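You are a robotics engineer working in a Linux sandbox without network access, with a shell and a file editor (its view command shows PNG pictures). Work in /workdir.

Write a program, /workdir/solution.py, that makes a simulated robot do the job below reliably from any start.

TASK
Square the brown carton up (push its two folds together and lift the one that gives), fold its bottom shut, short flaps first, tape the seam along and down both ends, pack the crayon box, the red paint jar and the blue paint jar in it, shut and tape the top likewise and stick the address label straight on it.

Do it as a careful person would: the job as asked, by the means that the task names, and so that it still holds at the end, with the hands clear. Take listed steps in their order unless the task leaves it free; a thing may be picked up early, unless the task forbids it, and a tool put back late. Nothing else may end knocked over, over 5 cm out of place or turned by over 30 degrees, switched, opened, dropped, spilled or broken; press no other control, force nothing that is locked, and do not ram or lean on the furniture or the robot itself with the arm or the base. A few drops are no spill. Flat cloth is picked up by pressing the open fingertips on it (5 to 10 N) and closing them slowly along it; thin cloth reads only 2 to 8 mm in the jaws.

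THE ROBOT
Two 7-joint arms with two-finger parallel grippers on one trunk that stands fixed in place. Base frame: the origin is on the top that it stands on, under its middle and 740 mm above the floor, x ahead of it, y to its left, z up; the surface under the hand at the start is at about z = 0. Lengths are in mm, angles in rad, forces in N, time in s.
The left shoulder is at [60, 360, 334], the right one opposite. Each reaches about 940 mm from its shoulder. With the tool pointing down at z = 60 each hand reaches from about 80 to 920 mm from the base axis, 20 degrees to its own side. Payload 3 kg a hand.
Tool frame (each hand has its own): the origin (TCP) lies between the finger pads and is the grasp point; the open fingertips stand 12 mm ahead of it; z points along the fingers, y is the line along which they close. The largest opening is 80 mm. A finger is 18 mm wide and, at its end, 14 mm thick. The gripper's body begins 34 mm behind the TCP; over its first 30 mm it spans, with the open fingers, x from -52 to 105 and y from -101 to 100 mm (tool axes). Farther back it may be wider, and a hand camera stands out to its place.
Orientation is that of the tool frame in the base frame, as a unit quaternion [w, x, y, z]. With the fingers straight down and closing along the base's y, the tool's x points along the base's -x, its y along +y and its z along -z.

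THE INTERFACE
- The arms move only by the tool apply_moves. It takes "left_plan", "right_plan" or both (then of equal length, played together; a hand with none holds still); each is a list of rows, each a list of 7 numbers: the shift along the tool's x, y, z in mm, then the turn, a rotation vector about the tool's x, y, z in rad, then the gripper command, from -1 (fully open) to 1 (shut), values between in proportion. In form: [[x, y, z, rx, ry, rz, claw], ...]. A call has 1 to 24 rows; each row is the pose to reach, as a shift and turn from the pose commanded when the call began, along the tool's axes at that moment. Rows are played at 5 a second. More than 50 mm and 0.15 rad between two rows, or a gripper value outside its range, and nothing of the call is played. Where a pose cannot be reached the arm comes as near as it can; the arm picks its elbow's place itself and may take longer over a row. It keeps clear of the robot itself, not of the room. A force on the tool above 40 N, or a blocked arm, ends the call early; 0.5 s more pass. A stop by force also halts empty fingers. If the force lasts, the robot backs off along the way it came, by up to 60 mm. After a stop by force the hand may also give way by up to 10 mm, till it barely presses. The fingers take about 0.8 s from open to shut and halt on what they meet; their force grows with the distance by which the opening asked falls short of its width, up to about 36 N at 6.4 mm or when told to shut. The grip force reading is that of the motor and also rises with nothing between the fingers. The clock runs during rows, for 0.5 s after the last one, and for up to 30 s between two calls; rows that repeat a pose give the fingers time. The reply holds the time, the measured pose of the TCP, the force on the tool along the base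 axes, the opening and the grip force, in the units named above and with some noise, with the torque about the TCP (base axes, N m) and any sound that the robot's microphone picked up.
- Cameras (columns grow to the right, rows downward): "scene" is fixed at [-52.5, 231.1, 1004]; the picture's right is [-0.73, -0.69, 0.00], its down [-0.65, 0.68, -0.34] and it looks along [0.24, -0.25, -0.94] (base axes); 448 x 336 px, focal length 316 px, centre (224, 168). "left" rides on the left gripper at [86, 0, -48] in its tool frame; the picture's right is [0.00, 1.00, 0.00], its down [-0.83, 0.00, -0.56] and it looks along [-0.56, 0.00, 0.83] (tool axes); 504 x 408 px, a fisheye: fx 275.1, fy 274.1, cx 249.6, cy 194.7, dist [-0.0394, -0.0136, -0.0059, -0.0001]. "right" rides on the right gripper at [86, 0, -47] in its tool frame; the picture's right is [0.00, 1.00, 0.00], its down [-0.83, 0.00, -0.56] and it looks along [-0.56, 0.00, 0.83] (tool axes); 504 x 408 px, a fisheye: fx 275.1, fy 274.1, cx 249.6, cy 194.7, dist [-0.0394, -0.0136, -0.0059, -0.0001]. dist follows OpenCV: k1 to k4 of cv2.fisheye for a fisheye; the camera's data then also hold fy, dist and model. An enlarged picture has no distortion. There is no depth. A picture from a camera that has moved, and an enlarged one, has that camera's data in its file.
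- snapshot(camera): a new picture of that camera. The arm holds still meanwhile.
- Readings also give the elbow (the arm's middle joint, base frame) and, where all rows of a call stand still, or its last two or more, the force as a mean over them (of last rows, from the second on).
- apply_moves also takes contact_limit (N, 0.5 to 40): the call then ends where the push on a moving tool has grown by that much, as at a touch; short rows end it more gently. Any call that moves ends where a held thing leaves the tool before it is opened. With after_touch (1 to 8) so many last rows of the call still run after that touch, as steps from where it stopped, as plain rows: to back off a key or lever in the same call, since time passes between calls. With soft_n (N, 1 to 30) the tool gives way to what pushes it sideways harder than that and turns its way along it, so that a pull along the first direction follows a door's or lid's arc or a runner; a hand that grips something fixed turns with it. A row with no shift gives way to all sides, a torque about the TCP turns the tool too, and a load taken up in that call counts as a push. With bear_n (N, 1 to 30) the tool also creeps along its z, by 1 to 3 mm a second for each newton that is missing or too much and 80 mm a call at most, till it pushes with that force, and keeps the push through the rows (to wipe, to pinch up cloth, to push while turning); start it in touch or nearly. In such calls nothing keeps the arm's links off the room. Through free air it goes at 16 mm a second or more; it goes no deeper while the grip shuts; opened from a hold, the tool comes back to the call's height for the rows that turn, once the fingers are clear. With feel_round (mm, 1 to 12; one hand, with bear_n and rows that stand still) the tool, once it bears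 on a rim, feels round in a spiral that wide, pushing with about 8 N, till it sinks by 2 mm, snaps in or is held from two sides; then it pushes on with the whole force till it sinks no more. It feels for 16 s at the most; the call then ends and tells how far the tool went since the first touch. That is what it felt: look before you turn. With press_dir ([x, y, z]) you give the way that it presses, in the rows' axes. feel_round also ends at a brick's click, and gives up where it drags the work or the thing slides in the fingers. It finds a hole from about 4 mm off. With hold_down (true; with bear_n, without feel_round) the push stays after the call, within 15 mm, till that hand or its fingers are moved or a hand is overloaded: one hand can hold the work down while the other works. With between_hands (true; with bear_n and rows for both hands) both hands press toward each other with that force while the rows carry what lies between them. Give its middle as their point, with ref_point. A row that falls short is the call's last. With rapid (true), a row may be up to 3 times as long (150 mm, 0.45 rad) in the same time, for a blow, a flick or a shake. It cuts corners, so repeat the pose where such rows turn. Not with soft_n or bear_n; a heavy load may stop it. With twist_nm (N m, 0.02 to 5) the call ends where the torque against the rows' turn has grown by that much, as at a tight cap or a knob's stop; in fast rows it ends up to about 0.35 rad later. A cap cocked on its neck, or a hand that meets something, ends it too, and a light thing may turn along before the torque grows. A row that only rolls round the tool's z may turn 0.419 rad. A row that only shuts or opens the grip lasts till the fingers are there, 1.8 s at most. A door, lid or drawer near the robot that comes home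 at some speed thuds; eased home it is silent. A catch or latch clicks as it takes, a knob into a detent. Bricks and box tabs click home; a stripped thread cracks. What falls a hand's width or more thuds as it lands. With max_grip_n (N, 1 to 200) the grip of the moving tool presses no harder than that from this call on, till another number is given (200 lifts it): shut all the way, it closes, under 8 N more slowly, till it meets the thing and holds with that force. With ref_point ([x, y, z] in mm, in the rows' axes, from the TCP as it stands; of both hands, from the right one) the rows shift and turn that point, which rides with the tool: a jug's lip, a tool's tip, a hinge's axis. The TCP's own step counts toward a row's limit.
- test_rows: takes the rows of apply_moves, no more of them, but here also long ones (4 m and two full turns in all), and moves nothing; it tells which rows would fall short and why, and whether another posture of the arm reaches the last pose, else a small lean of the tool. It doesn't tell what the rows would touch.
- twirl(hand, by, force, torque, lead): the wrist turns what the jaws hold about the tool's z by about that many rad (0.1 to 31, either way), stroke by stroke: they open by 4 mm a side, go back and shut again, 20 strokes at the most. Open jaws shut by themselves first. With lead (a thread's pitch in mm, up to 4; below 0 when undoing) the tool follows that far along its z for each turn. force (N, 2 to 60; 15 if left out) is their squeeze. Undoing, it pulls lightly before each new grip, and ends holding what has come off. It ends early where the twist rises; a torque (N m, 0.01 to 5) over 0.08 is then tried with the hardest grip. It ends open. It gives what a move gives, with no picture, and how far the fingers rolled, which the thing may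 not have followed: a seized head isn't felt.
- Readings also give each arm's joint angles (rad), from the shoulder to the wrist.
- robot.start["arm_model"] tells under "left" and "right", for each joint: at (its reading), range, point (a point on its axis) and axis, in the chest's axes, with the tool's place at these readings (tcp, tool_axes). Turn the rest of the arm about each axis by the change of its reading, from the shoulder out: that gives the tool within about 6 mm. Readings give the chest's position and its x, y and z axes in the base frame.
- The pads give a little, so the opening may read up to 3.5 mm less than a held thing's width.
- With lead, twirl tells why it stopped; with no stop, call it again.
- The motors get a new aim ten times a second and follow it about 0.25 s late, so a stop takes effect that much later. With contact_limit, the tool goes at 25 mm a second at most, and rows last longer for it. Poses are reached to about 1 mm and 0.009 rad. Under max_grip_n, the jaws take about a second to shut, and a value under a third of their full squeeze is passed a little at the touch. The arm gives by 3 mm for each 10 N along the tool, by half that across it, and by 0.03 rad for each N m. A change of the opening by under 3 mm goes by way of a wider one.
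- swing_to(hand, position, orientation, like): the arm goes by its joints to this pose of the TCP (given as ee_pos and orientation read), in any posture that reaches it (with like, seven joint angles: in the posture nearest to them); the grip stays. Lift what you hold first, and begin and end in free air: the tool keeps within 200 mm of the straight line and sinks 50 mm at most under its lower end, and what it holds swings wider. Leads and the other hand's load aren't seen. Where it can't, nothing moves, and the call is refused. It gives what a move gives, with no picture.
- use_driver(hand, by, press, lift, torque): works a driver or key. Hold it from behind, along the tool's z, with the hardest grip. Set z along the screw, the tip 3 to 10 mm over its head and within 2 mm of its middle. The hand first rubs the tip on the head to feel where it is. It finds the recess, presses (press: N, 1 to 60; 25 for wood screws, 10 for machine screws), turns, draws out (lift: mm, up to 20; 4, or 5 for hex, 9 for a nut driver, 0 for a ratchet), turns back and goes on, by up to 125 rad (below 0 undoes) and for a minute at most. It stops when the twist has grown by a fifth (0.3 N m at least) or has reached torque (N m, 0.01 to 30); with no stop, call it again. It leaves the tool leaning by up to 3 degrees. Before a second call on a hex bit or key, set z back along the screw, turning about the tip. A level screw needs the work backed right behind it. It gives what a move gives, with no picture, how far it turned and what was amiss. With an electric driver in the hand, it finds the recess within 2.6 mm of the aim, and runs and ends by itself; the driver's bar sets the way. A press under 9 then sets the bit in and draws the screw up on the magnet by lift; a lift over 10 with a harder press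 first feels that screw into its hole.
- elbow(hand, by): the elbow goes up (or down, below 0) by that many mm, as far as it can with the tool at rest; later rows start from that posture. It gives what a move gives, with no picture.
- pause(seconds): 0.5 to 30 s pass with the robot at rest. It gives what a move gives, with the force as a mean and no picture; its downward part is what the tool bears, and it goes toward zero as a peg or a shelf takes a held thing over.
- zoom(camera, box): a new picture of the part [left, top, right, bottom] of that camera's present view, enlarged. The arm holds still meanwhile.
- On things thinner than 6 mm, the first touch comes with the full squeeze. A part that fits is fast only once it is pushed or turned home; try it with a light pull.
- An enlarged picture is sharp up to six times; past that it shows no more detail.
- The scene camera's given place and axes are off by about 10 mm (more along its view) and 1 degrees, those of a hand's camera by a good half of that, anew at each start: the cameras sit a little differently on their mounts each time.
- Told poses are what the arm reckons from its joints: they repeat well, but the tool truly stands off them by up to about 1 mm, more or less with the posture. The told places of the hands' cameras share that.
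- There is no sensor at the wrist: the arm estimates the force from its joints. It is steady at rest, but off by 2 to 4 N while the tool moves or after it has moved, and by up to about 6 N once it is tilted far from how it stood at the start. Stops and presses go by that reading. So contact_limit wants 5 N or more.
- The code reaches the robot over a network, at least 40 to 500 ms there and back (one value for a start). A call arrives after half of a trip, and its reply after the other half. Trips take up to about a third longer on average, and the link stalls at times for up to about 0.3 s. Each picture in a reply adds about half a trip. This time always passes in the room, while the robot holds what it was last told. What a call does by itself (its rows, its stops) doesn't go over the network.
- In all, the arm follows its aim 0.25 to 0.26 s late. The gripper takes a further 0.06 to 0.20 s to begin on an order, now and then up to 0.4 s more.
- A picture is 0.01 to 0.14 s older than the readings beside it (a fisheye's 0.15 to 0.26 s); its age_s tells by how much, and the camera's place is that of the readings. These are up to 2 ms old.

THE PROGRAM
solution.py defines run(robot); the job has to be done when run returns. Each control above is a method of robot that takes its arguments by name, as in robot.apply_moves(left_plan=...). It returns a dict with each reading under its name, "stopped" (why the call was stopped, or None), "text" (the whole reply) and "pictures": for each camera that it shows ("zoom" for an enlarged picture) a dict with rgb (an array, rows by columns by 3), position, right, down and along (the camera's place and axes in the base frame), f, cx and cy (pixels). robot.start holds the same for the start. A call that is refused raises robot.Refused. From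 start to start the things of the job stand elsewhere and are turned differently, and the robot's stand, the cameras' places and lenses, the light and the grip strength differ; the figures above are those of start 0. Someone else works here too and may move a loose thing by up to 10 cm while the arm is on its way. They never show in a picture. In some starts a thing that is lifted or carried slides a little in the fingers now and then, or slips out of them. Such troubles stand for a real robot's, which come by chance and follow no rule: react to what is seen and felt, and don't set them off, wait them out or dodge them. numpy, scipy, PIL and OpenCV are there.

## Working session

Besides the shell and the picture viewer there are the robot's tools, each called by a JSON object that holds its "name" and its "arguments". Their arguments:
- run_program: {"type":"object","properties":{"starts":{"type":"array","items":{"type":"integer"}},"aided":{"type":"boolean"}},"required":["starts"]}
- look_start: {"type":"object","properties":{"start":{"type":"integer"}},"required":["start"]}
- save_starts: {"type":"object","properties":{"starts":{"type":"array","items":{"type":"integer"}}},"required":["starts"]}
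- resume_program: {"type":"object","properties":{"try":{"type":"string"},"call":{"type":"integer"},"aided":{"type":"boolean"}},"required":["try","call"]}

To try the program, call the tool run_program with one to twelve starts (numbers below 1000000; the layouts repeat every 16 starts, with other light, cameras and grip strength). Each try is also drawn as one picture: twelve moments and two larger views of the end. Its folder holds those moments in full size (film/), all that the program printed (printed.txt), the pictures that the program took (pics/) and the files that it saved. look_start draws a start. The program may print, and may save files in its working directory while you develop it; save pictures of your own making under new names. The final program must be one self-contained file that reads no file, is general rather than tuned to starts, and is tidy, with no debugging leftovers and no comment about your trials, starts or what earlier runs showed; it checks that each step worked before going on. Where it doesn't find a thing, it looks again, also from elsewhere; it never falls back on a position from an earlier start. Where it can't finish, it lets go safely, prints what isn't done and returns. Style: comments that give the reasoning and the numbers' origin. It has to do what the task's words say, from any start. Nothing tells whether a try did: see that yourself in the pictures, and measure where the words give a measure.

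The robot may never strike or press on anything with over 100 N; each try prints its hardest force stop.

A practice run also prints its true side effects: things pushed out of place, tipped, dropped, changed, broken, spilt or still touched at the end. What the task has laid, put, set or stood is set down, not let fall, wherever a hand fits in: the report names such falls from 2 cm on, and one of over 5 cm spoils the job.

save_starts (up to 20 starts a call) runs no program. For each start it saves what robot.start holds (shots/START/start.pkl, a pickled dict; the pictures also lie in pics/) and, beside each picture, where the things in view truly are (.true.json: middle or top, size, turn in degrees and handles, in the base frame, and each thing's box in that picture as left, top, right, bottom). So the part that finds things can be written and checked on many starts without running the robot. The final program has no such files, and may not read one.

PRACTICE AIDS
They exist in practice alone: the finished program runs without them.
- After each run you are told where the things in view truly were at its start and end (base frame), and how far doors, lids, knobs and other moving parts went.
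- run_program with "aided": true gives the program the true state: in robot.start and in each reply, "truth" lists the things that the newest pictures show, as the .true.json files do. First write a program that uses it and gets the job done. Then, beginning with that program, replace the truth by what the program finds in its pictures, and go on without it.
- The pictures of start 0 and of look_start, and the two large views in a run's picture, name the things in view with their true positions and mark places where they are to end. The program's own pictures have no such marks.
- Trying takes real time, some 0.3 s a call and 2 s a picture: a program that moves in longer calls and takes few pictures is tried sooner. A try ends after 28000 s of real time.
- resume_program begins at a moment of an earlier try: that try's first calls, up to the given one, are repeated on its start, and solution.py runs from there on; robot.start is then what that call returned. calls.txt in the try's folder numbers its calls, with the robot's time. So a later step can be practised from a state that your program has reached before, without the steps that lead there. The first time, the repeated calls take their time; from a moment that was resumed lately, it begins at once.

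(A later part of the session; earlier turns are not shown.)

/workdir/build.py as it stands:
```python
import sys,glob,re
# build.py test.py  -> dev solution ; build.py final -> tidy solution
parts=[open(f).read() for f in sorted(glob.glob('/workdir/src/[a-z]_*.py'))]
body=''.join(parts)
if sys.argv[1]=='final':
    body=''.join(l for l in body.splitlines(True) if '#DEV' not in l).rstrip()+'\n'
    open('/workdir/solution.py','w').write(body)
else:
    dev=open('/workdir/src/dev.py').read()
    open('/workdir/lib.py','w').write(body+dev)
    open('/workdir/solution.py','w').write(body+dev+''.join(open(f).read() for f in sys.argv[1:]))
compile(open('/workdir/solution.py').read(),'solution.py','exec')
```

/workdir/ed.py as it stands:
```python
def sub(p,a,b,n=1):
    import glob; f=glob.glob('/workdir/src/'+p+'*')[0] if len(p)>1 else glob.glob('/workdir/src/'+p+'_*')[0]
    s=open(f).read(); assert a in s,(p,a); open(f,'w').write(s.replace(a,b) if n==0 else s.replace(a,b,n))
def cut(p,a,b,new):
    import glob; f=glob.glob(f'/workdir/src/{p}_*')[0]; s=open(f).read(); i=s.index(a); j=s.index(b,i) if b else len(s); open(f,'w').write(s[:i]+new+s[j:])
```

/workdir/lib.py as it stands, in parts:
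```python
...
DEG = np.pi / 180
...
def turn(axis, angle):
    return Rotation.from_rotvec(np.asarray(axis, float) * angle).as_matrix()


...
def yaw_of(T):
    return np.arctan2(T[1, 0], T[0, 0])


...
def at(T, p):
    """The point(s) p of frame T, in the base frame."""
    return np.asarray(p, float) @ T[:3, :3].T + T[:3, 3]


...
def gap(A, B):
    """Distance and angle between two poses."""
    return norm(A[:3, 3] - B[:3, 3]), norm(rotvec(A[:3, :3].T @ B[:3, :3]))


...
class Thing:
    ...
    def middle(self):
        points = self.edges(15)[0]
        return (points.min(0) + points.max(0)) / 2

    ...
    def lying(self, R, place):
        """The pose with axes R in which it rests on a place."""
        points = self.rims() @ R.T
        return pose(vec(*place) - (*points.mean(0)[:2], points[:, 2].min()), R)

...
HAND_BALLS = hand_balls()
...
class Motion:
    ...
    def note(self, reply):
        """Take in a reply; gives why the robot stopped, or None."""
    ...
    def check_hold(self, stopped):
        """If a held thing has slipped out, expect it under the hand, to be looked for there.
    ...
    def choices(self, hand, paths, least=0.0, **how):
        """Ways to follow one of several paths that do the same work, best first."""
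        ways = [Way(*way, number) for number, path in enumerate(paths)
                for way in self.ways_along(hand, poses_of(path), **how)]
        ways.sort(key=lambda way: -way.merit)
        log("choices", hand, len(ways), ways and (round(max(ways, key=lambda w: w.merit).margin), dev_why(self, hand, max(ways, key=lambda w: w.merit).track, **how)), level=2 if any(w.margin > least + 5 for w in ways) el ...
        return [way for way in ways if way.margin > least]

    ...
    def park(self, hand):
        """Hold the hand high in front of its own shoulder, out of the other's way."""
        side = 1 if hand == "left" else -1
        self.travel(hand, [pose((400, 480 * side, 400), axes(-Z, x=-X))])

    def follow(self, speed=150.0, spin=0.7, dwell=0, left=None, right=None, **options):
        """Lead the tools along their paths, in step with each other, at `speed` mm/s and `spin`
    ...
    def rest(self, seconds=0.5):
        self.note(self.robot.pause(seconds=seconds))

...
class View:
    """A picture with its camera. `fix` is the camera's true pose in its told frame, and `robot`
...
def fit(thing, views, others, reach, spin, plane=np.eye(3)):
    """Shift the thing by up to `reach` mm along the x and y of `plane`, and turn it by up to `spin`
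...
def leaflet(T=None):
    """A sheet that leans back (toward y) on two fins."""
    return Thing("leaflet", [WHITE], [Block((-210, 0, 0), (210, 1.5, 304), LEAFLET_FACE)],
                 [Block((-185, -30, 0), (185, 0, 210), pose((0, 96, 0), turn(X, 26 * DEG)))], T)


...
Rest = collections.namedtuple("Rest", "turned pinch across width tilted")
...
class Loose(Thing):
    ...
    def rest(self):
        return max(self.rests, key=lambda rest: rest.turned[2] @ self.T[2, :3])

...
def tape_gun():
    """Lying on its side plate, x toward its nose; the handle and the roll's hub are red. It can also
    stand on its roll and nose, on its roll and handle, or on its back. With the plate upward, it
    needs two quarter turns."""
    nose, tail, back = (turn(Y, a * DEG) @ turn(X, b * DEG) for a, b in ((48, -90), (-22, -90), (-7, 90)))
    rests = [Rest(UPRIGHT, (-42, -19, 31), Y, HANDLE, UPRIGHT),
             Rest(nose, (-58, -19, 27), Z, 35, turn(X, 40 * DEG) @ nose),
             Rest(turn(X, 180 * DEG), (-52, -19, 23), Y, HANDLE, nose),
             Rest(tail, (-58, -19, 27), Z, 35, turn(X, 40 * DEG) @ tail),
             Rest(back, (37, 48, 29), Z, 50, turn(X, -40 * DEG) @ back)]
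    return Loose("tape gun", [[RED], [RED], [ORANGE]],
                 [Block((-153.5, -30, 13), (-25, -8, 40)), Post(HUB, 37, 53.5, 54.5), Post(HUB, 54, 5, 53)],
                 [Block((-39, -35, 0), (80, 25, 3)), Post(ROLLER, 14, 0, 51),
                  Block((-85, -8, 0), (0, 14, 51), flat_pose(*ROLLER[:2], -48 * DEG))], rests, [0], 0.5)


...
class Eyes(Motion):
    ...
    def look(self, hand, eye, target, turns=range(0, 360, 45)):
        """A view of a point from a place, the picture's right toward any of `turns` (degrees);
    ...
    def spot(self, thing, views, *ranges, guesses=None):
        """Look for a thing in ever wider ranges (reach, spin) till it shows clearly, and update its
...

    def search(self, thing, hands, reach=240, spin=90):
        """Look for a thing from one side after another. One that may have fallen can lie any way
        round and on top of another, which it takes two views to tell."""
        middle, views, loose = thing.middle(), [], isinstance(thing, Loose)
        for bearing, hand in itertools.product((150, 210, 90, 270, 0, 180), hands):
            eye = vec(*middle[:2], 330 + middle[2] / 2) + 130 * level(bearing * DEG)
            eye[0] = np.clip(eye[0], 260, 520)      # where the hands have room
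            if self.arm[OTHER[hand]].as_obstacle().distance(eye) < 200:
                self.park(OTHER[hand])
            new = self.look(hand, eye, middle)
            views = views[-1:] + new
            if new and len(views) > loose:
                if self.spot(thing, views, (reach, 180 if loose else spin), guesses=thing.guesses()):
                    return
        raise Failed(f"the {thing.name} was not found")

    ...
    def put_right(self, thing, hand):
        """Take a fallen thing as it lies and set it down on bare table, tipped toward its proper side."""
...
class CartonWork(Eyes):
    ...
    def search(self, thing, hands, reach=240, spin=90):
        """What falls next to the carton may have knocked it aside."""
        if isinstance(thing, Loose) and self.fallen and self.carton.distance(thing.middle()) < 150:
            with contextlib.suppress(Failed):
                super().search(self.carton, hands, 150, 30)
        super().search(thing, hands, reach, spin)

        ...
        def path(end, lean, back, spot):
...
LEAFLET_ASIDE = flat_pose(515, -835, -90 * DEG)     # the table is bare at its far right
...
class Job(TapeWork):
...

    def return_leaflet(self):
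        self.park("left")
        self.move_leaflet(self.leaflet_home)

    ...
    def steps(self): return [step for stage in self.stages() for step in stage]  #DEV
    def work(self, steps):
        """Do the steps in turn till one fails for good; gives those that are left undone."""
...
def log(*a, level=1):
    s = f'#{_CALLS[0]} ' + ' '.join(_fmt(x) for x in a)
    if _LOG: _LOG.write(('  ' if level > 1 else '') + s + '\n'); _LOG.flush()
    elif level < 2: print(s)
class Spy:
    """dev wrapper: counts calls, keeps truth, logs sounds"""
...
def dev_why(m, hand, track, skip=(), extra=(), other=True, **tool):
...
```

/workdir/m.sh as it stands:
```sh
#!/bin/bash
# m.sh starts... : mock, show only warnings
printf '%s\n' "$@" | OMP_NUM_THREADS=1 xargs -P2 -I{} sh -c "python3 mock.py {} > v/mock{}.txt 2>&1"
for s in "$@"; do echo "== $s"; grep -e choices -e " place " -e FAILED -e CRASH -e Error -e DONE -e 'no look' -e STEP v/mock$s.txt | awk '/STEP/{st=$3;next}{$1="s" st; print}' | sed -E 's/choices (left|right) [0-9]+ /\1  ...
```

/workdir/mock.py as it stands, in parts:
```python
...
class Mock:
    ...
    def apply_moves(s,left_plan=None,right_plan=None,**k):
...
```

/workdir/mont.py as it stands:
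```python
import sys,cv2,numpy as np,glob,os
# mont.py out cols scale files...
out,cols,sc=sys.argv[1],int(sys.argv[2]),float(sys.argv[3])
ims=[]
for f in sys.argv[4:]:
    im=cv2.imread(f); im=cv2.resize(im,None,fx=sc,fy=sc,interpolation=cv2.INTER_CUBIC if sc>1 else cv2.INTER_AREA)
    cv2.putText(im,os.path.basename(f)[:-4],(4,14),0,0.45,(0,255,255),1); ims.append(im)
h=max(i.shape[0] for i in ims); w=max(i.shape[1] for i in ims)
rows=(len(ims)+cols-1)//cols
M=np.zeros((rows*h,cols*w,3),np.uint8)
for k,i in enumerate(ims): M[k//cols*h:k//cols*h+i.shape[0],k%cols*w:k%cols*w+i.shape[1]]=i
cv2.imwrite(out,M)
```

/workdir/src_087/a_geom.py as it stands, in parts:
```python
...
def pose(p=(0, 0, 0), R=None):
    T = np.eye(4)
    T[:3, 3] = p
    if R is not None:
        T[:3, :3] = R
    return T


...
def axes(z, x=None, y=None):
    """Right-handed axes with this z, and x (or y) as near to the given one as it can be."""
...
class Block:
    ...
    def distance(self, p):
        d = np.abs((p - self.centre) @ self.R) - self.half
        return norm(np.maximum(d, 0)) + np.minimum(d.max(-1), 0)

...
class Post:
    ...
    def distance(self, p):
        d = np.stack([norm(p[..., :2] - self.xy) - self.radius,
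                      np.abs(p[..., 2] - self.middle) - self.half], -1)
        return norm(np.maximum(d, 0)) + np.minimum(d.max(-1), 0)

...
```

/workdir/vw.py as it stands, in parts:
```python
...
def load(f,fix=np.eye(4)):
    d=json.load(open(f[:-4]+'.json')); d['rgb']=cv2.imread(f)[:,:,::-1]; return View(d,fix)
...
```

```bash
cd /workdir && for r in 082_start230 082_start235 082_start240 082_start237; do echo == $r; grep -B9 -m1 "FAILED the tape gun slipped\|FAILED the jaws missed" runs/$r/log.txt | grep -v "choices\|route" | sed 's/ q \[[^]]*\]//' | cut -c1-190 | head -7; done; python3 - <<'EOF'
import json,glob,os
import numpy as np
L=[l.split() for l in open('runs/087_start250/calls.txt')]
snaps=[l[0] for l in L if l[3]=='snapshot']
P=sorted(glob.glob('runs/087_start250/pics/*.json'))
P=[p for p in P if not os.path.basename(p).startswith('000')]
pos={}
for s,p in zip(snaps,P):
    j=json.load(open(p)); pos[s]=(os.path.basename(p)[:-5],np.round(j['position']).astype(int).tolist())
out=[]
for l in L[440:600]:
    out.append(f"{l[0]}{l[3][:2]}" + (f"{pos[l[0]]}" if l[0] in pos else ''))
print(' '.join(out).replace("'","").replace(', ',',').replace('_right','r').replace('_left','l'))
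EOF
P=runs/087_start250/pics; python3 mont.py v/m.png 3 0.85 $P/208_right.png $P/211_right.png $P/219_right.png
```

```text
== 082_start230
  #351 rows right t 744.1 [214.4 -576.9 32.1] err [0.92 0.05 1.10] 0.01 F [1.60 3.20 3.40] w 79.6 None
  #352 rows right t 748.5 [214.0 -577.0 32.3] err [0.52 -0.05 1.30] 0.01 F [-0.70 2.90 5.60] w 22.0 None
  #353 rows right t 750.0 [214.1 -577.1 32.2] err [0.62 -0.15 1.20] 0.01 F [-0.70 1.30 6.80] w 21.8 None
#353 take tape gun 21.8
  #354 TEXT taken
#354 hub 0.97 [-0.75 -2.00 -0.25]
#355 rows right t 752.4 [245.7 -586.4 93.9] err [-67.8 20.6 -37.1] 0.00 F [0.20 1.70 0.50] w 0.00 stopped in row 9 (right hand): the held thing left the tool
== 082_start235
  #126 rows right t 311.0 [126.0 -568.1 31.6] err [-0.13 -0.30 0.60] 0.00 F [0.80 1.30 4.40] w 80.0 None
  #127 rows right t 316.1 [125.9 -568.4 31.6] err [-0.23 -0.60 0.60] 0.01 F [1.30 0.40 4.10] w 23.0 None
  #128 rows right t 317.1 [126.0 -568.3 31.6] err [-0.13 -0.50 0.60] 0.01 F [0.00 -0.90 4.10] w 22.5 None
#128 take tape gun 22.5
  #129 TEXT taken
#129 hub 0.97 [-1.25 -4.50 0.75]
#130 rows right t 319.6 [162.5 -579.3 96.4] err [-63.6 18.5 -34.6] 0.00 F [1.10 1.00 1.40] w 0.00 stopped in row 9 (right hand): the held thing left the tool
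== 082_start240
  #352 rows right t 761.4 [213.3 -576.7 32.2] err [-1.00 -0.93 1.20] 0.01 F [1.20 -0.50 2.60] w 79.7 None
  #353 rows right t 765.0 [213.1 -576.2 31.9] err [-1.20 -0.43 0.90] 0.01 F [-0.80 -1.80 2.00] w 22.1 None
  #354 rows right t 766.5 [213.1 -576.5 32.2] err [-1.20 -0.73 1.20] 0.01 F [-1.80 -1.80 2.30] w 21.8 None
#354 take tape gun 21.8
  #355 TEXT taken
#355 hub 0.97 [1.25 -1.00 -0.25]
#356 rows right t 769.6 [281.6 -596.9 113.0] err [-32.7 8.87 -18.0] 0.00 F [1.80 -2.70 -0.30] w 0.00 stopped in row 12 (right hand): the held thing left the tool
== 082_start237
  #127 swing right [192.9 -589.5 131.1] off 0.06 None
  #128 TEXT taken
#128 spot tape gun 16 sup 0.65 [126.3 -511.0] 10.00 moved 1.89
#128 spot tape gun 130 sup 0.27 [127.6 -514.0] 14.8 moved 3.01
  #129 rows right t 334.1 [92.7 -560.4 30.4] err [0.34 0.24 -0.60] 0.00 F [-0.10 0.30 0.70] w 79.6 None
  #130 rows right t 338.7 [92.6 -560.2 30.6] err [0.24 0.44 -0.40] 0.01 F [0.10 2.00 0.60] w 33.3 None
  #131 rows right t 339.6 [92.6 -560.1 30.6] err [0.24 0.54 -0.40] 0.01 F [-0.90 2.40 1.40] w 33.3 None
441sw 442sw 443sw 444sw 445sn(493l,[420,59,186]) 446sn(494r,[464,-508,184]) 447ap 448ap 449ap 450pa 451ap 452sn(500l,[456,-57,241]) 453sn(501r,[428,-396,240]) 454ap 455ap 456sw 457sw 458sw 459sn(508l,[249,-162,216]) 460sn(509r,[636,-292,215]) 461ap 462ap 463pa 464ap 465ap 466ap 467sw 468sw 469sw 470sw 471sn(520l,[364,22,80]) 472sn(521r,[520,-472,79]) 473ap 474ap 475ap 476ap 477ap 478ap 479ap 480sw 481sw 482ap 483sw 484sw 485sw 486sw 487sn(537r,[362,-596,215]) 488ap 489ap 490ap 491sn(541r,[260,-567,115]) 492ap 493ap 494sw 495sw 496sw 497sw 498sw 499sw 500sw 501sw 502sw 503sw 504sn(554l,[421,0,271]) 505ap 506ap 507ap 508sn(558r,[436,-436,161]) 509ap 510sn(560r,[424,-388,148]) 511ap 512ap 513ap 514sw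 515sw 516sn(567r,[430,-415,281]) 517sw 518sw 519sw 520sw 521sw 522sw 523sw 524ap 525ap 526ap 527ap 528sn(579r,[363,-596,216]) 529sw 530sw 531sw 532pa 533sn(584l,[345,57,450]) 534sw 535sw 536sw 537pa 538sn(589r,[447,-372,450]) 539sn(590l,[345,57,450]) 540sn(591r,[447,-372,450]) 541ap 542sw 543sw 544sw 545sn(596r,[307,-557,214]) 546ap 547ap 548ap 549sn(601r,[308,-558,114]) 550ap 551ap 552sw 553sw 554sw 555sw 556sw 557sw 558sw 559sw 560sn(612l,[419,3,271]) 561ap 562ap 563ap 564sn(616r,[438,-435,161]) 565ap 566sn(618r,[427,-386,146]) 567ap 568ap 569ap 570sn(622r,[412,-327,233]) 571ap 572ap 573sn(625r,[390,-236,242]) 574ap 575sw 576ap 577ap 578ap 579ap 580sn(632r,[318,58,175]) 581ap 582ap 583ap 584sn(637r,[320,47,142]) 585ap 586ap 587ap 588ap 589sw 590sw 591sw 592sn(645r,[319,51,182]) 593sw 594sw 595sw 596sw 597sw 598sw 599sw 600sw
```

View /workdir/v/m.png

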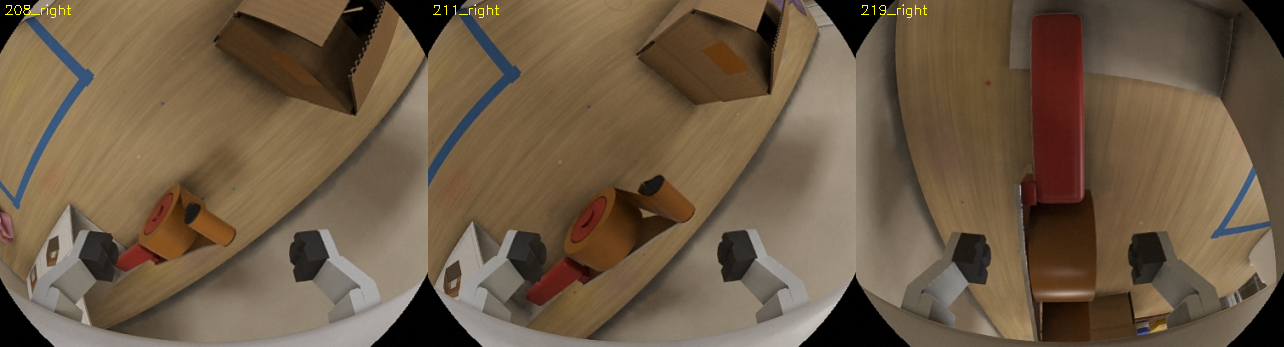

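```bash
cd /workdir && python3 - <<'EOF'
import json,glob,os
import numpy as np
L=[l.split() for l in open('runs/087_start250/calls.txt')]
snaps=[l[0] for l in L if l[3]=='snapshot']
P=sorted(glob.glob('runs/087_start250/pics/*.json'))
P=[p for p in P if not os.path.basename(p).startswith('000')]
pos={}
for s,p in zip(snaps,P):
    j=json.load(open(p)); pos[s]=(os.path.basename(p)[:-5],np.round(j['position']).astype(int).tolist())
out=[]
for a,l in zip(L[285:],L[286:385]):
    out.append(f"{l[0]}{l[3][:2]}({float(l[1])-float(a[1]):.1f})" + (f"{pos[l[0]]}" if l[0] in pos else ''))
print(' '.join(out).replace("'","").replace(', ',',').replace('_right','r').replace('_left','l'))
EOF
P=runs/087_start250/pics; python3 mont.py v/m.png 3 0.85 $P/305_right.png $P/328_right.png $P/345_left.png $P/360_left.png $P/373_left.png runs/087_start250/film/07_736s.png
```

```text
287sn(0.1)(327l,[401,114,106]) 288sn(0.2)(328r,[545,-383,104]) 289ap(1.7) 290ap(1.3) 291ap(1.0) 292ap(2.5) 293ap(2.4) 294ap(2.2) 295ap(1.7) 296sw(3.6) 297sw(1.4) 298ap(2.0) 299ap(2.0) 300sw(2.8) 301sw(1.8) 302sw(1.8) 303pa(1.2) 304sn(0.1)(345l,[300,-163,367]) 305ap(5.5) 306sw(5.8) 307sw(2.0) 308sw(2.0) 309sw(1.6) 310sw(1.5) 311sw(1.0) 312ap(2.0) 313ap(2.1) 314sw(2.5) 315sw(1.9) 316sw(1.8) 317pa(1.2) 318sn(0.1)(360l,[299,-164,367]) 319ap(8.8) 320sw(5.9) 321sw(2.7) 322sw(1.2) 323sw(1.4) 324ap(2.0) 325ap(2.1) 326sw(2.6) 327sw(1.8) 328sw(1.9) 329pa(1.2) 330sn(0.1)(373l,[300,-164,367]) 331ap(8.0) 332sw(6.2) 333sw(2.7) 334sw(1.2) 335sw(1.5) 336ap(2.0) 337ap(2.1) 338sw(2.6) 339sw(1.9) 340sw(1.9) 341pa(1.1) 342sn(0.1)(385l,[301,-164,368]) 343ap(8.6) 344sw(5.4) 345sw(2.1) 346sw(2.0) 347sw(1.2) 348sw(1.5) 349ap(2.1) 350ap(2.0) 351sw(2.6) 352sw(1.8) 353sw(1.9) 354pa(1.1) 355sn(0.2)(399l,[300,-164,367]) 356ap(8.1) 357sw(6.2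) 358sw(2.7) 359sw(1.2) 360sw(1.7) 361sn(0.1)(406l,[364,29,76]) 362sn(0.2)(407r,[528,-462,74]) 363ap(1.7) 364ap(1.2) 365ap(1.6) 366ap(2.5) 367ap(2.4) 368ap(2.7) 369ap(1.6) 370ap(1.2) 371ap(1.1) 372sw(3.9) 373sw(1.4) 374sw(1.5) 375sw(1.5) 376sw(1.7) 377sw(1.4) 378sw(1.7) 379sn(0.1)(424l,[333,-102,267]) 380sn(0.2)(425r,[428,-391,266]) 381ap(3.0) 382ap(4.8) 383ap(4.7) 384ap(1.6) 385ap(1.4)
```

View /workdir/v/m.png

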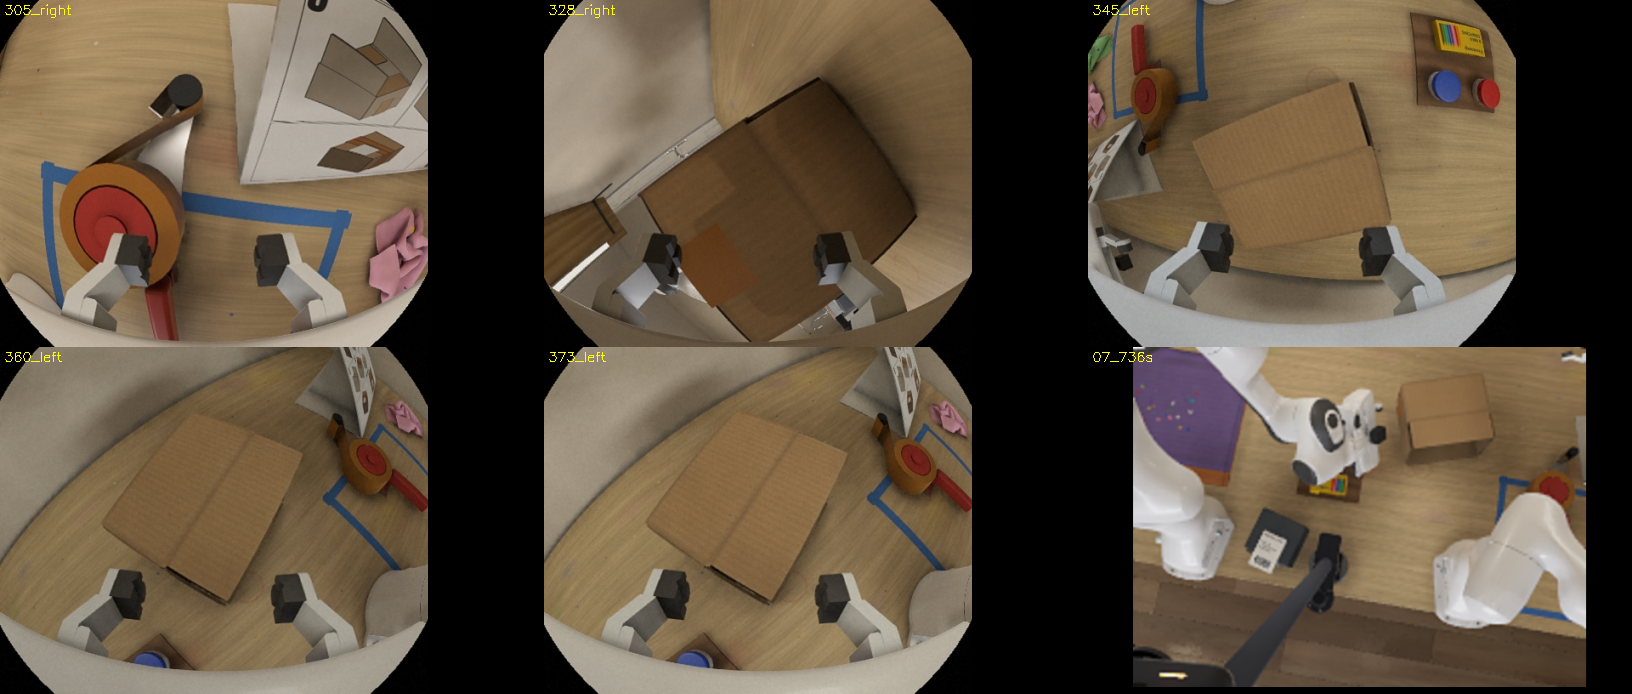

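```bash
cd /workdir && sed -n 1,60p src/d_view.py; cat > /tmp/lf.py <<'EOF'
import sys; sys.path.insert(0,'/workdir')
from lib import *
def V(p):
    j=json.load(open(p+'.json')); j['rgb']=cv2.imread(p+'.png')[...,::-1].copy(); return View(j)
import glob
for run,names in (('087_start250',['052_right','211_right','232_right','235_right','305_right','360_left']),('087_start247',['052_right','211_right','224_right'])):
    for n in names:
        p=f'/workdir/runs/{run}/pics/{n}'
        if not os.path.exists(p+'.json'): continue
        T,s=fit(leaflet(LEAFLET_ASIDE),[V(p)],[],130,30*DEG); print(run,n,T[:2,3],round(yaw_of(T)/DEG),round(s,2))
EOF
python3 /tmp/lf.py
```

```text
# ------------------------------------------------------------------ pictures

class View:
    """A picture with its camera. `fix` is the camera's true pose in its told frame, and `robot`
    holds the robot's shapes as they stood."""

    def __init__(self, picture, fix=np.eye(4), robot=()):
        self.rgb, self.robot = np.asarray(picture["rgb"], np.uint8), list(robot)
        told_axes = np.array([picture["right"], picture["down"], picture["along"]], float).T
        self.told = pose(picture["position"], Rotation.from_matrix(told_axes).as_matrix())
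        self.T = self.told @ fix
        self.f = vec(picture["f"], picture.get("fy", picture["f"]))
        self.centre = vec(picture["cx"], picture["cy"]) - 0.5     # pixel n spans n to n + 1
        self.dist = picture["dist"] if picture.get("model") == "fisheye" else None

    def bend(self, angle):
        return angle * np.polyval([*self.dist[::-1], 1], angle ** 2)

    def pixel(self, p):
        """Where points show; those behind the camera or outside the lens come out far off."""
        c = (np.asarray(p, float) - self.T[:3, 3]) @ self.T[:3, :3]
        out = norm(c[..., :2]) + 1e-9
        angle = np.arctan2(out, c[..., 2])
        radius = np.tan(angle) if self.dist is None else self.bend(angle)
        return c[..., :2] * (np.where(angle < 1.05, radius, 99) / out)[..., None] * self.f + self.centre

    def own_ray(self, uv):
        n = (np.asarray(uv, float) - self.centre) / self.f
        if self.dist is not None:
            angles = np.linspace(0, 1.3, 400)
            radius = norm(n)[..., None] + 1e-9
            n = n * np.tan(np.interp(radius, self.bend(angles), angles)) / radius
        return unit(np.concatenate([n, np.ones_like(n[..., :1])], -1))

    def sees(self, p, others=()):
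        """Which points lie in the picture, hidden neither by the robot nor by the other things."""
        uv, eye = self.pixel(p), self.T[:3, 3]
        shown = ((uv > 2) & (uv < vec(*self.rgb.shape[1::-1]) - 3)).all(-1)
        for shape in self.robot + list(others):
            shown &= shape.entry(eye, unit(p - eye)) > norm(p - eye) - 3
        return shown

    def logarithms(self):
        """The picture as logarithms of red, green and blue; adding 8 damps the grain in the dark."""
        return np.log(cv2.GaussianBlur(self.rgb.astype(np.float32), (0, 0), 0.7) + 8)

    def colour(self, p, image=None):
        """The picture's values at a grid (rows, columns, 3) of points."""
        image = self.rgb if image is None else image
        return cv2.remap(image.astype(np.float32), self.pixel(p).astype(np.float32), None, cv2.INTER_LINEAR)


def grid(T, xs, ys):
    """Points of frame T's x-y plane, as (len(ys), len(xs), 3)."""
    x, y = np.meshgrid(xs, ys)
    return at(T, np.stack([x, y, 0 * x], -1))


def table_matches(a, b, points, shown_a, shown_b):
    """Marks on the table that two views share, as rays in each camera's own frame. Both views
087_start250 211_right [ 508.75 -839.33] -89 0.36
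087_start250 232_right [ 466.87 -834.97] -79 0.84
087_start250 235_right [ 470.3  -828.36] -78 0.73
087_start250 305_right [ 470.54 -814.34] -78 0.69
087_start250 360_left [ 456.65 -808.87] -80 0.52
087_start247 052_right [ 512.   -797.17] -91 0.66
087_start247 211_right [ 517.24 -802.27] -91 0.6
087_start247 224_right [ 514.75 -799.67] -91 0.68
```

```bash
cd /workdir && cat > q2.py <<'EOF'
from ed import *
sub('e','''             Rest(tail, (-58, -19, 27), Z, 35, turn(X, 40 * DEG) @ tail),
''','''             Rest(tail, (47, -27, 27), Z, 53, turn(X, 40 * DEG) @ tail),
''')
sub('e','''    stand on its roll and nose, on its roll and handle, or on its back. With the plate upward, it
    needs two quarter turns."""''','''    stand on its roll and nose, on its roll and handle, or on its back, and is then taken by handle
    or roll, whichever is higher. With the plate upward, it needs two quarter turns."""''')
sub('i','''    def return_leaflet(self):
''','''    def search(self, thing, hands, reach=240, spin=90):
        """The leaflet is so light that a mishap of the right hand may have shifted it unfelt."""
        super().search(thing, hands, reach, spin)
        if thing is not self.leaflet and "right" in hands and gap(self.leaflet.T, LEAFLET_ASIDE)[0] < 200:
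            views = self.look("right", at(LEAFLET_ASIDE, (-230, -215, 400)), self.leaflet.middle())
            self.spot(self.leaflet, views, (16, 6), (100, 25))

    def return_leaflet(self):
''')
EOF
python3 q2.py
cat > t/m1.py <<'EOF'
def run(robot):
    job = Job(Spy(robot))
    job.work(job.steps()[:5]); job.park('left')
    for xy, yaw in (((538, -518), 100), ((545, -480), 105), ((560, -540), 80), ((500, -450), 130)):
        job.gun.T = job.gun.lying(turn(Z, yaw * DEG) @ job.gun.rests[3].turned, (*xy, 0))
        log('FAILED case', xy, yaw)
        ch = job.choices
        def spy(hand, paths, least=0.0, **how):
            w = ch(hand, paths, least, **how); log('FAILED margin', sys._getframe(2).f_code.co_name, len(w), w and round(w[0].margin)); return w
        job.choices = spy
        try: job.put_right(job.gun, 'right')
        except Failed as e: log('FAILED', e)
        job.choices = ch
    log('DONE')
EOF
python3 build.py t/m1.py; timeout 300 ./m.sh 7 | tr ';' '\n' | cut -c1-100 | tr '\n' ';'
cat > t/x11.py <<'EOF'
def run(robot):
    # fault injection: the jaws open somewhere on the near wall of the first strip
    job = Job(Spy(robot)); follow = job.follow
    rng = np.random.default_rng(int(robot.start['left_ee_pos'][0] * 10)); st = dict(n=int(rng.integers(1, 3)))
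    def faulty(**k):
        f = sys._getframe(1)
        if st['n'] and f.f_code.co_name == 'lead' and f.f_back.f_code.co_name == 'roll' and len(k['right']) == 5:
            st['n'] -= 1; cut = int(rng.integers(2, 5)); log('INJECT', cut)
            follow(**dict(k, right=k['right'][:cut]))
            job.note(job.robot.apply_moves(right_plan=[[0, 0, 0, 0, 0, 0, 0.3]] * 8 + [[0, 0, 0, 0, 0, 0, 1]] * 7))
            job.check_hold(None)
            k = dict(k, right=k['right'][cut:])
        return follow(**k)
    job.follow = faulty
    try:
        for n in range(6):
            if job.work(job.steps()[n:n + 1]): log('UNDONE', n); break
        log('DONE')
    except Exception: log('CRASH', traceback.format_exc()[-900:])
EOF
python3 build.py t/x11.py; timeout 200 ./m.sh 10 | cut -c1-400
```

```text
== 7;s3 place [457.0 -146.0] 108.5 6;s4 FAILED case (538 -518) 100;s4 FAILED margin park 65 36;s4 FAILED margin run 174 1;s4 FAILED margin approach 165 1;s4 FAILED margin set_down 105 21;s4 FAILED margin look 152 35;s4 FAILED margin look 220 49;s4 FAILED margin look 280 51;s4 FAILED case (545 -480) 105;s4 FAILED margin park 62 36;s4 FAILED margin run 320 42;s4 FAILED margin approach 319 42;s4 FAILED margin set_down 104 21;s4 FAILED margin look 152 35;s4 FAILED margin look 217 49;s4 FAILED margin look 283 51;s4 FAILED case (560 -540) 80;s4 FAILED margin park 65 36;s4 FAILED margin run 167 -13;s4 FAILED margin approach 163 -13;s4 FAILED margin set_down 105 21;s4 FAILED margin look 152 35;s4 FAILED margin look 221 49;s4 FAILED margin look 278 51;s4 FAILED case (500 -450) 130;s4 FAILED margin park 65 36;s4 FAILED margin run 364 43;s4 FAILED margin approach 396 43;s4 FAILED margin set_down 94 21;s4 FAILED margin look 147 35;s4 FAILED margin look 217 49;s4 FAILED margin look 282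 51;s4 DONE;;== 10
s3 place [457.0 -146.0] 108.5 6;s5 DONE;
```

```bash
cd /workdir && grep -n -A14 "def hand_balls" src/*.py | cut -c1-170; grep -n -A8 "def lying\|def middle" src/a_geom.py; cat > t/m1.py <<'EOF'
def run(robot):
    job = Job(Spy(robot))
    job.work(job.steps()[:5]); job.park('left')
    for xy, yaw in (((538, -518), 100), ((560, -540), 80)):
        job.gun.T = job.gun.lying(turn(Z, yaw * DEG) @ job.gun.rests[3].turned, (*xy, 0)); thing = job.gun; rest = thing.rest()
        log('FAILED case', job.gun.T[:3, 3], at(job.gun.T, rest.pinch))
        ends = [thing.lying(R, (0, 0, 0)) for R in (rest.turned, rest.tilted)]
        for side, lean in itertools.product((1, -1), (-45, -30, -20, 0, 20, 30, 45)):
            G = pose(rest.pinch, turn(rest.across, lean * DEG) @ axes(-rest.turned[2], y=side * rest.across))
            centres = at(G, HAND_BALLS[:, :3])
            room = np.array([at(end, centres)[:, 2] for end in ends] + [thing.distance(at(thing.T, centres))]) - HAND_BALLS[:, 3]
            w = job.choices('right', [[thing.T @ G @ pose(-Z * 90), thing.T @ G]], -99, skip=[thing], fingers=False)
            log('FAILED', side, lean, room.min(1).round(), w and (round(w[0].margin), dev_why(job, 'right', w[0].track, skip=[thing], fingers=False)))
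    log('DONE')
EOF
python3 build.py t/m1.py; timeout 300 ./m.sh 7 | tr ';' '\n' | cut -c10-100
```

```text
src/b_kin.py:3:def hand_balls():
src/b_kin.py-4-    """The gripper without its fingers as spheres (x, y, z, r) in the tool frame. The outer
src/b_kin.py-5-    bounds are the stated ones; the parts within them were measured in pictures of the hand."""
src/b_kin.py-6-    body = [(0, y, z, 21) for y in np.linspace(-81, 81, 9) for z in (-54, -78)]
src/b_kin.py-7-    corners = [(x, y, -42, 9) for x in (-9, 9) for y in (-93, 93)]
src/b_kin.py-8-    back_box = [(-37, y, z, 17) for y in (-6, 6) for z in (-58, -74)]
src/b_kin.py-9-    camera = [(89, 0, -52, 19), (66, 0, -66, 10), (46, 0, -76, 12)]
src/b_kin.py-10-    flange = [(0, 0, -92, 34), (0, 0, -135, 48)]
src/b_kin.py-11-    plug_and_grip = [(0, y, -120, 24) for y in (-68, 68)]
src/b_kin.py-12-    return np.array(body + corners + back_box + camera + flange + plug_and_grip, float)
src/b_kin.py-13-
src/b_kin.py-14-
src/b_kin.py-15-class Chain:
src/b_kin.py-16-    """One arm's kinematics from robot.start["arm_model"]; works on many postures at once."""
src/b_kin.py-17-
236:    def middle(self):
237-        points = self.edges(15)[0]
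238-        return (points.min(0) + points.max(0)) / 2
239-
240-    def size(self):
241-        return np.ptp(self.edges(15)[0], axis=0).max()
242-
243-    def rims(self):
244-        """Points along the edges of all shapes, in the thing's own frame."""
--
247:    def lying(self, R, place):
248-        """The pose with axes R in which it rests on a place."""
249-        points = self.rims() @ R.T
250-        return pose(vec(*place) - (*points.mean(0)[:2], points[:, 2].min()), R)
251-
252-    def guesses(self):
253-        """The poses round which to search for it, the likeliest first."""
254-        return [self.T]
255-

[457.0 -146.0] 108.5 6
 case [569.1 -545.4 50.1] [536.7 -517.1 92.7]
 1 -45 [48.0 32.0 -9.00] (-48 leaflet@(2, 15)/4)
 1 -30 [74.0 39.0 14.0] (-33 leaflet@(2, 14)/4)
 1 -20 [92.0 42.0 15.0] (-2 leaflet@(0, 45)/4)
 1 0 [126.0 47.0 11.0] (1 leaflet@(0, 43)/4)
 1 20 [118.0 42.0 -12.0] (32 leaflet@(3, 43)/4)
 1 30 [107.0 39.0 -20.0] (42 leaflet@(3, 43)/4)
 1 45 [91.0 32.0 -32.0] (56 joint@(0, 3)/4)
 -1 -45 [91.0 32.0 10.0] (-48 leaflet@(2, 15)/4)
 -1 -30 [107.0 39.0 10.0] (-33 leaflet@(2, 14)/4)
 -1 -20 [118.0 42.0 -7.00] (-1 leaflet@(2, 14)/4)
 -1 0 [126.0 47.0 -22.0] (53 leaflet@(1, 39)/4)
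 -1 20 [92.0 42.0 -16.0] (53 carton@(3, 12)/4)
 -1 30 [74.0 39.0 -22.0] (28 carton@(2, 12)/4)
 -1 45 [48.0 32.0 -32.0] (26 carton@(1, 12)/4)
 case [579.9 -576.3 50.1] [559.1 -538.7 92.7]
 1 -45 [48.0 32.0 -9.00] (-48 leaflet@(3, 14)/4)
 1 -30 [74.0 39.0 14.0] (-41 leaflet@(2, 47)/4)
 1 -20 [92.0 42.0 15.0] (-18 leaflet@(2, 43)/4)
 1 0 [126.0 47.0 11.0] (-13 leaflet@(0, 43)/4)
 1 20 [118.0 42.0 -12.0] (15 leaflet@(3, 43)/4)
 1 30 [107.0 39.0 -20.0] (24 leaflet@(3, 43)/4)
 1 45 [91.0 32.0 -32.0] (46 leaflet@(3, 43)/4)
 -1 -45 [91.0 32.0 10.0] (-48 leaflet@(3, 14)/4)
 -1 -30 [107.0 39.0 10.0] (-41 leaflet@(2, 47)/4)
 -1 -20 [118.0 42.0 -7.00] (-17 leaflet@(1, 47)/4)
 -1 0 [126.0 47.0 -22.0] (32 leaflet@(0, 41)/4)
 -1 20 [92.0 42.0 -16.0] (64 leaflet@(3, 39)/4)
 -1 30 [74.0 39.0 -22.0] (37 carton@(3, 11)/4)
 -1 45 [48.0 32.0 -32.0] (14 joint@(0, 6)/4)
```

```bash
cd /workdir && python3 build.py t/x11.py
```

```text
(no output)
```

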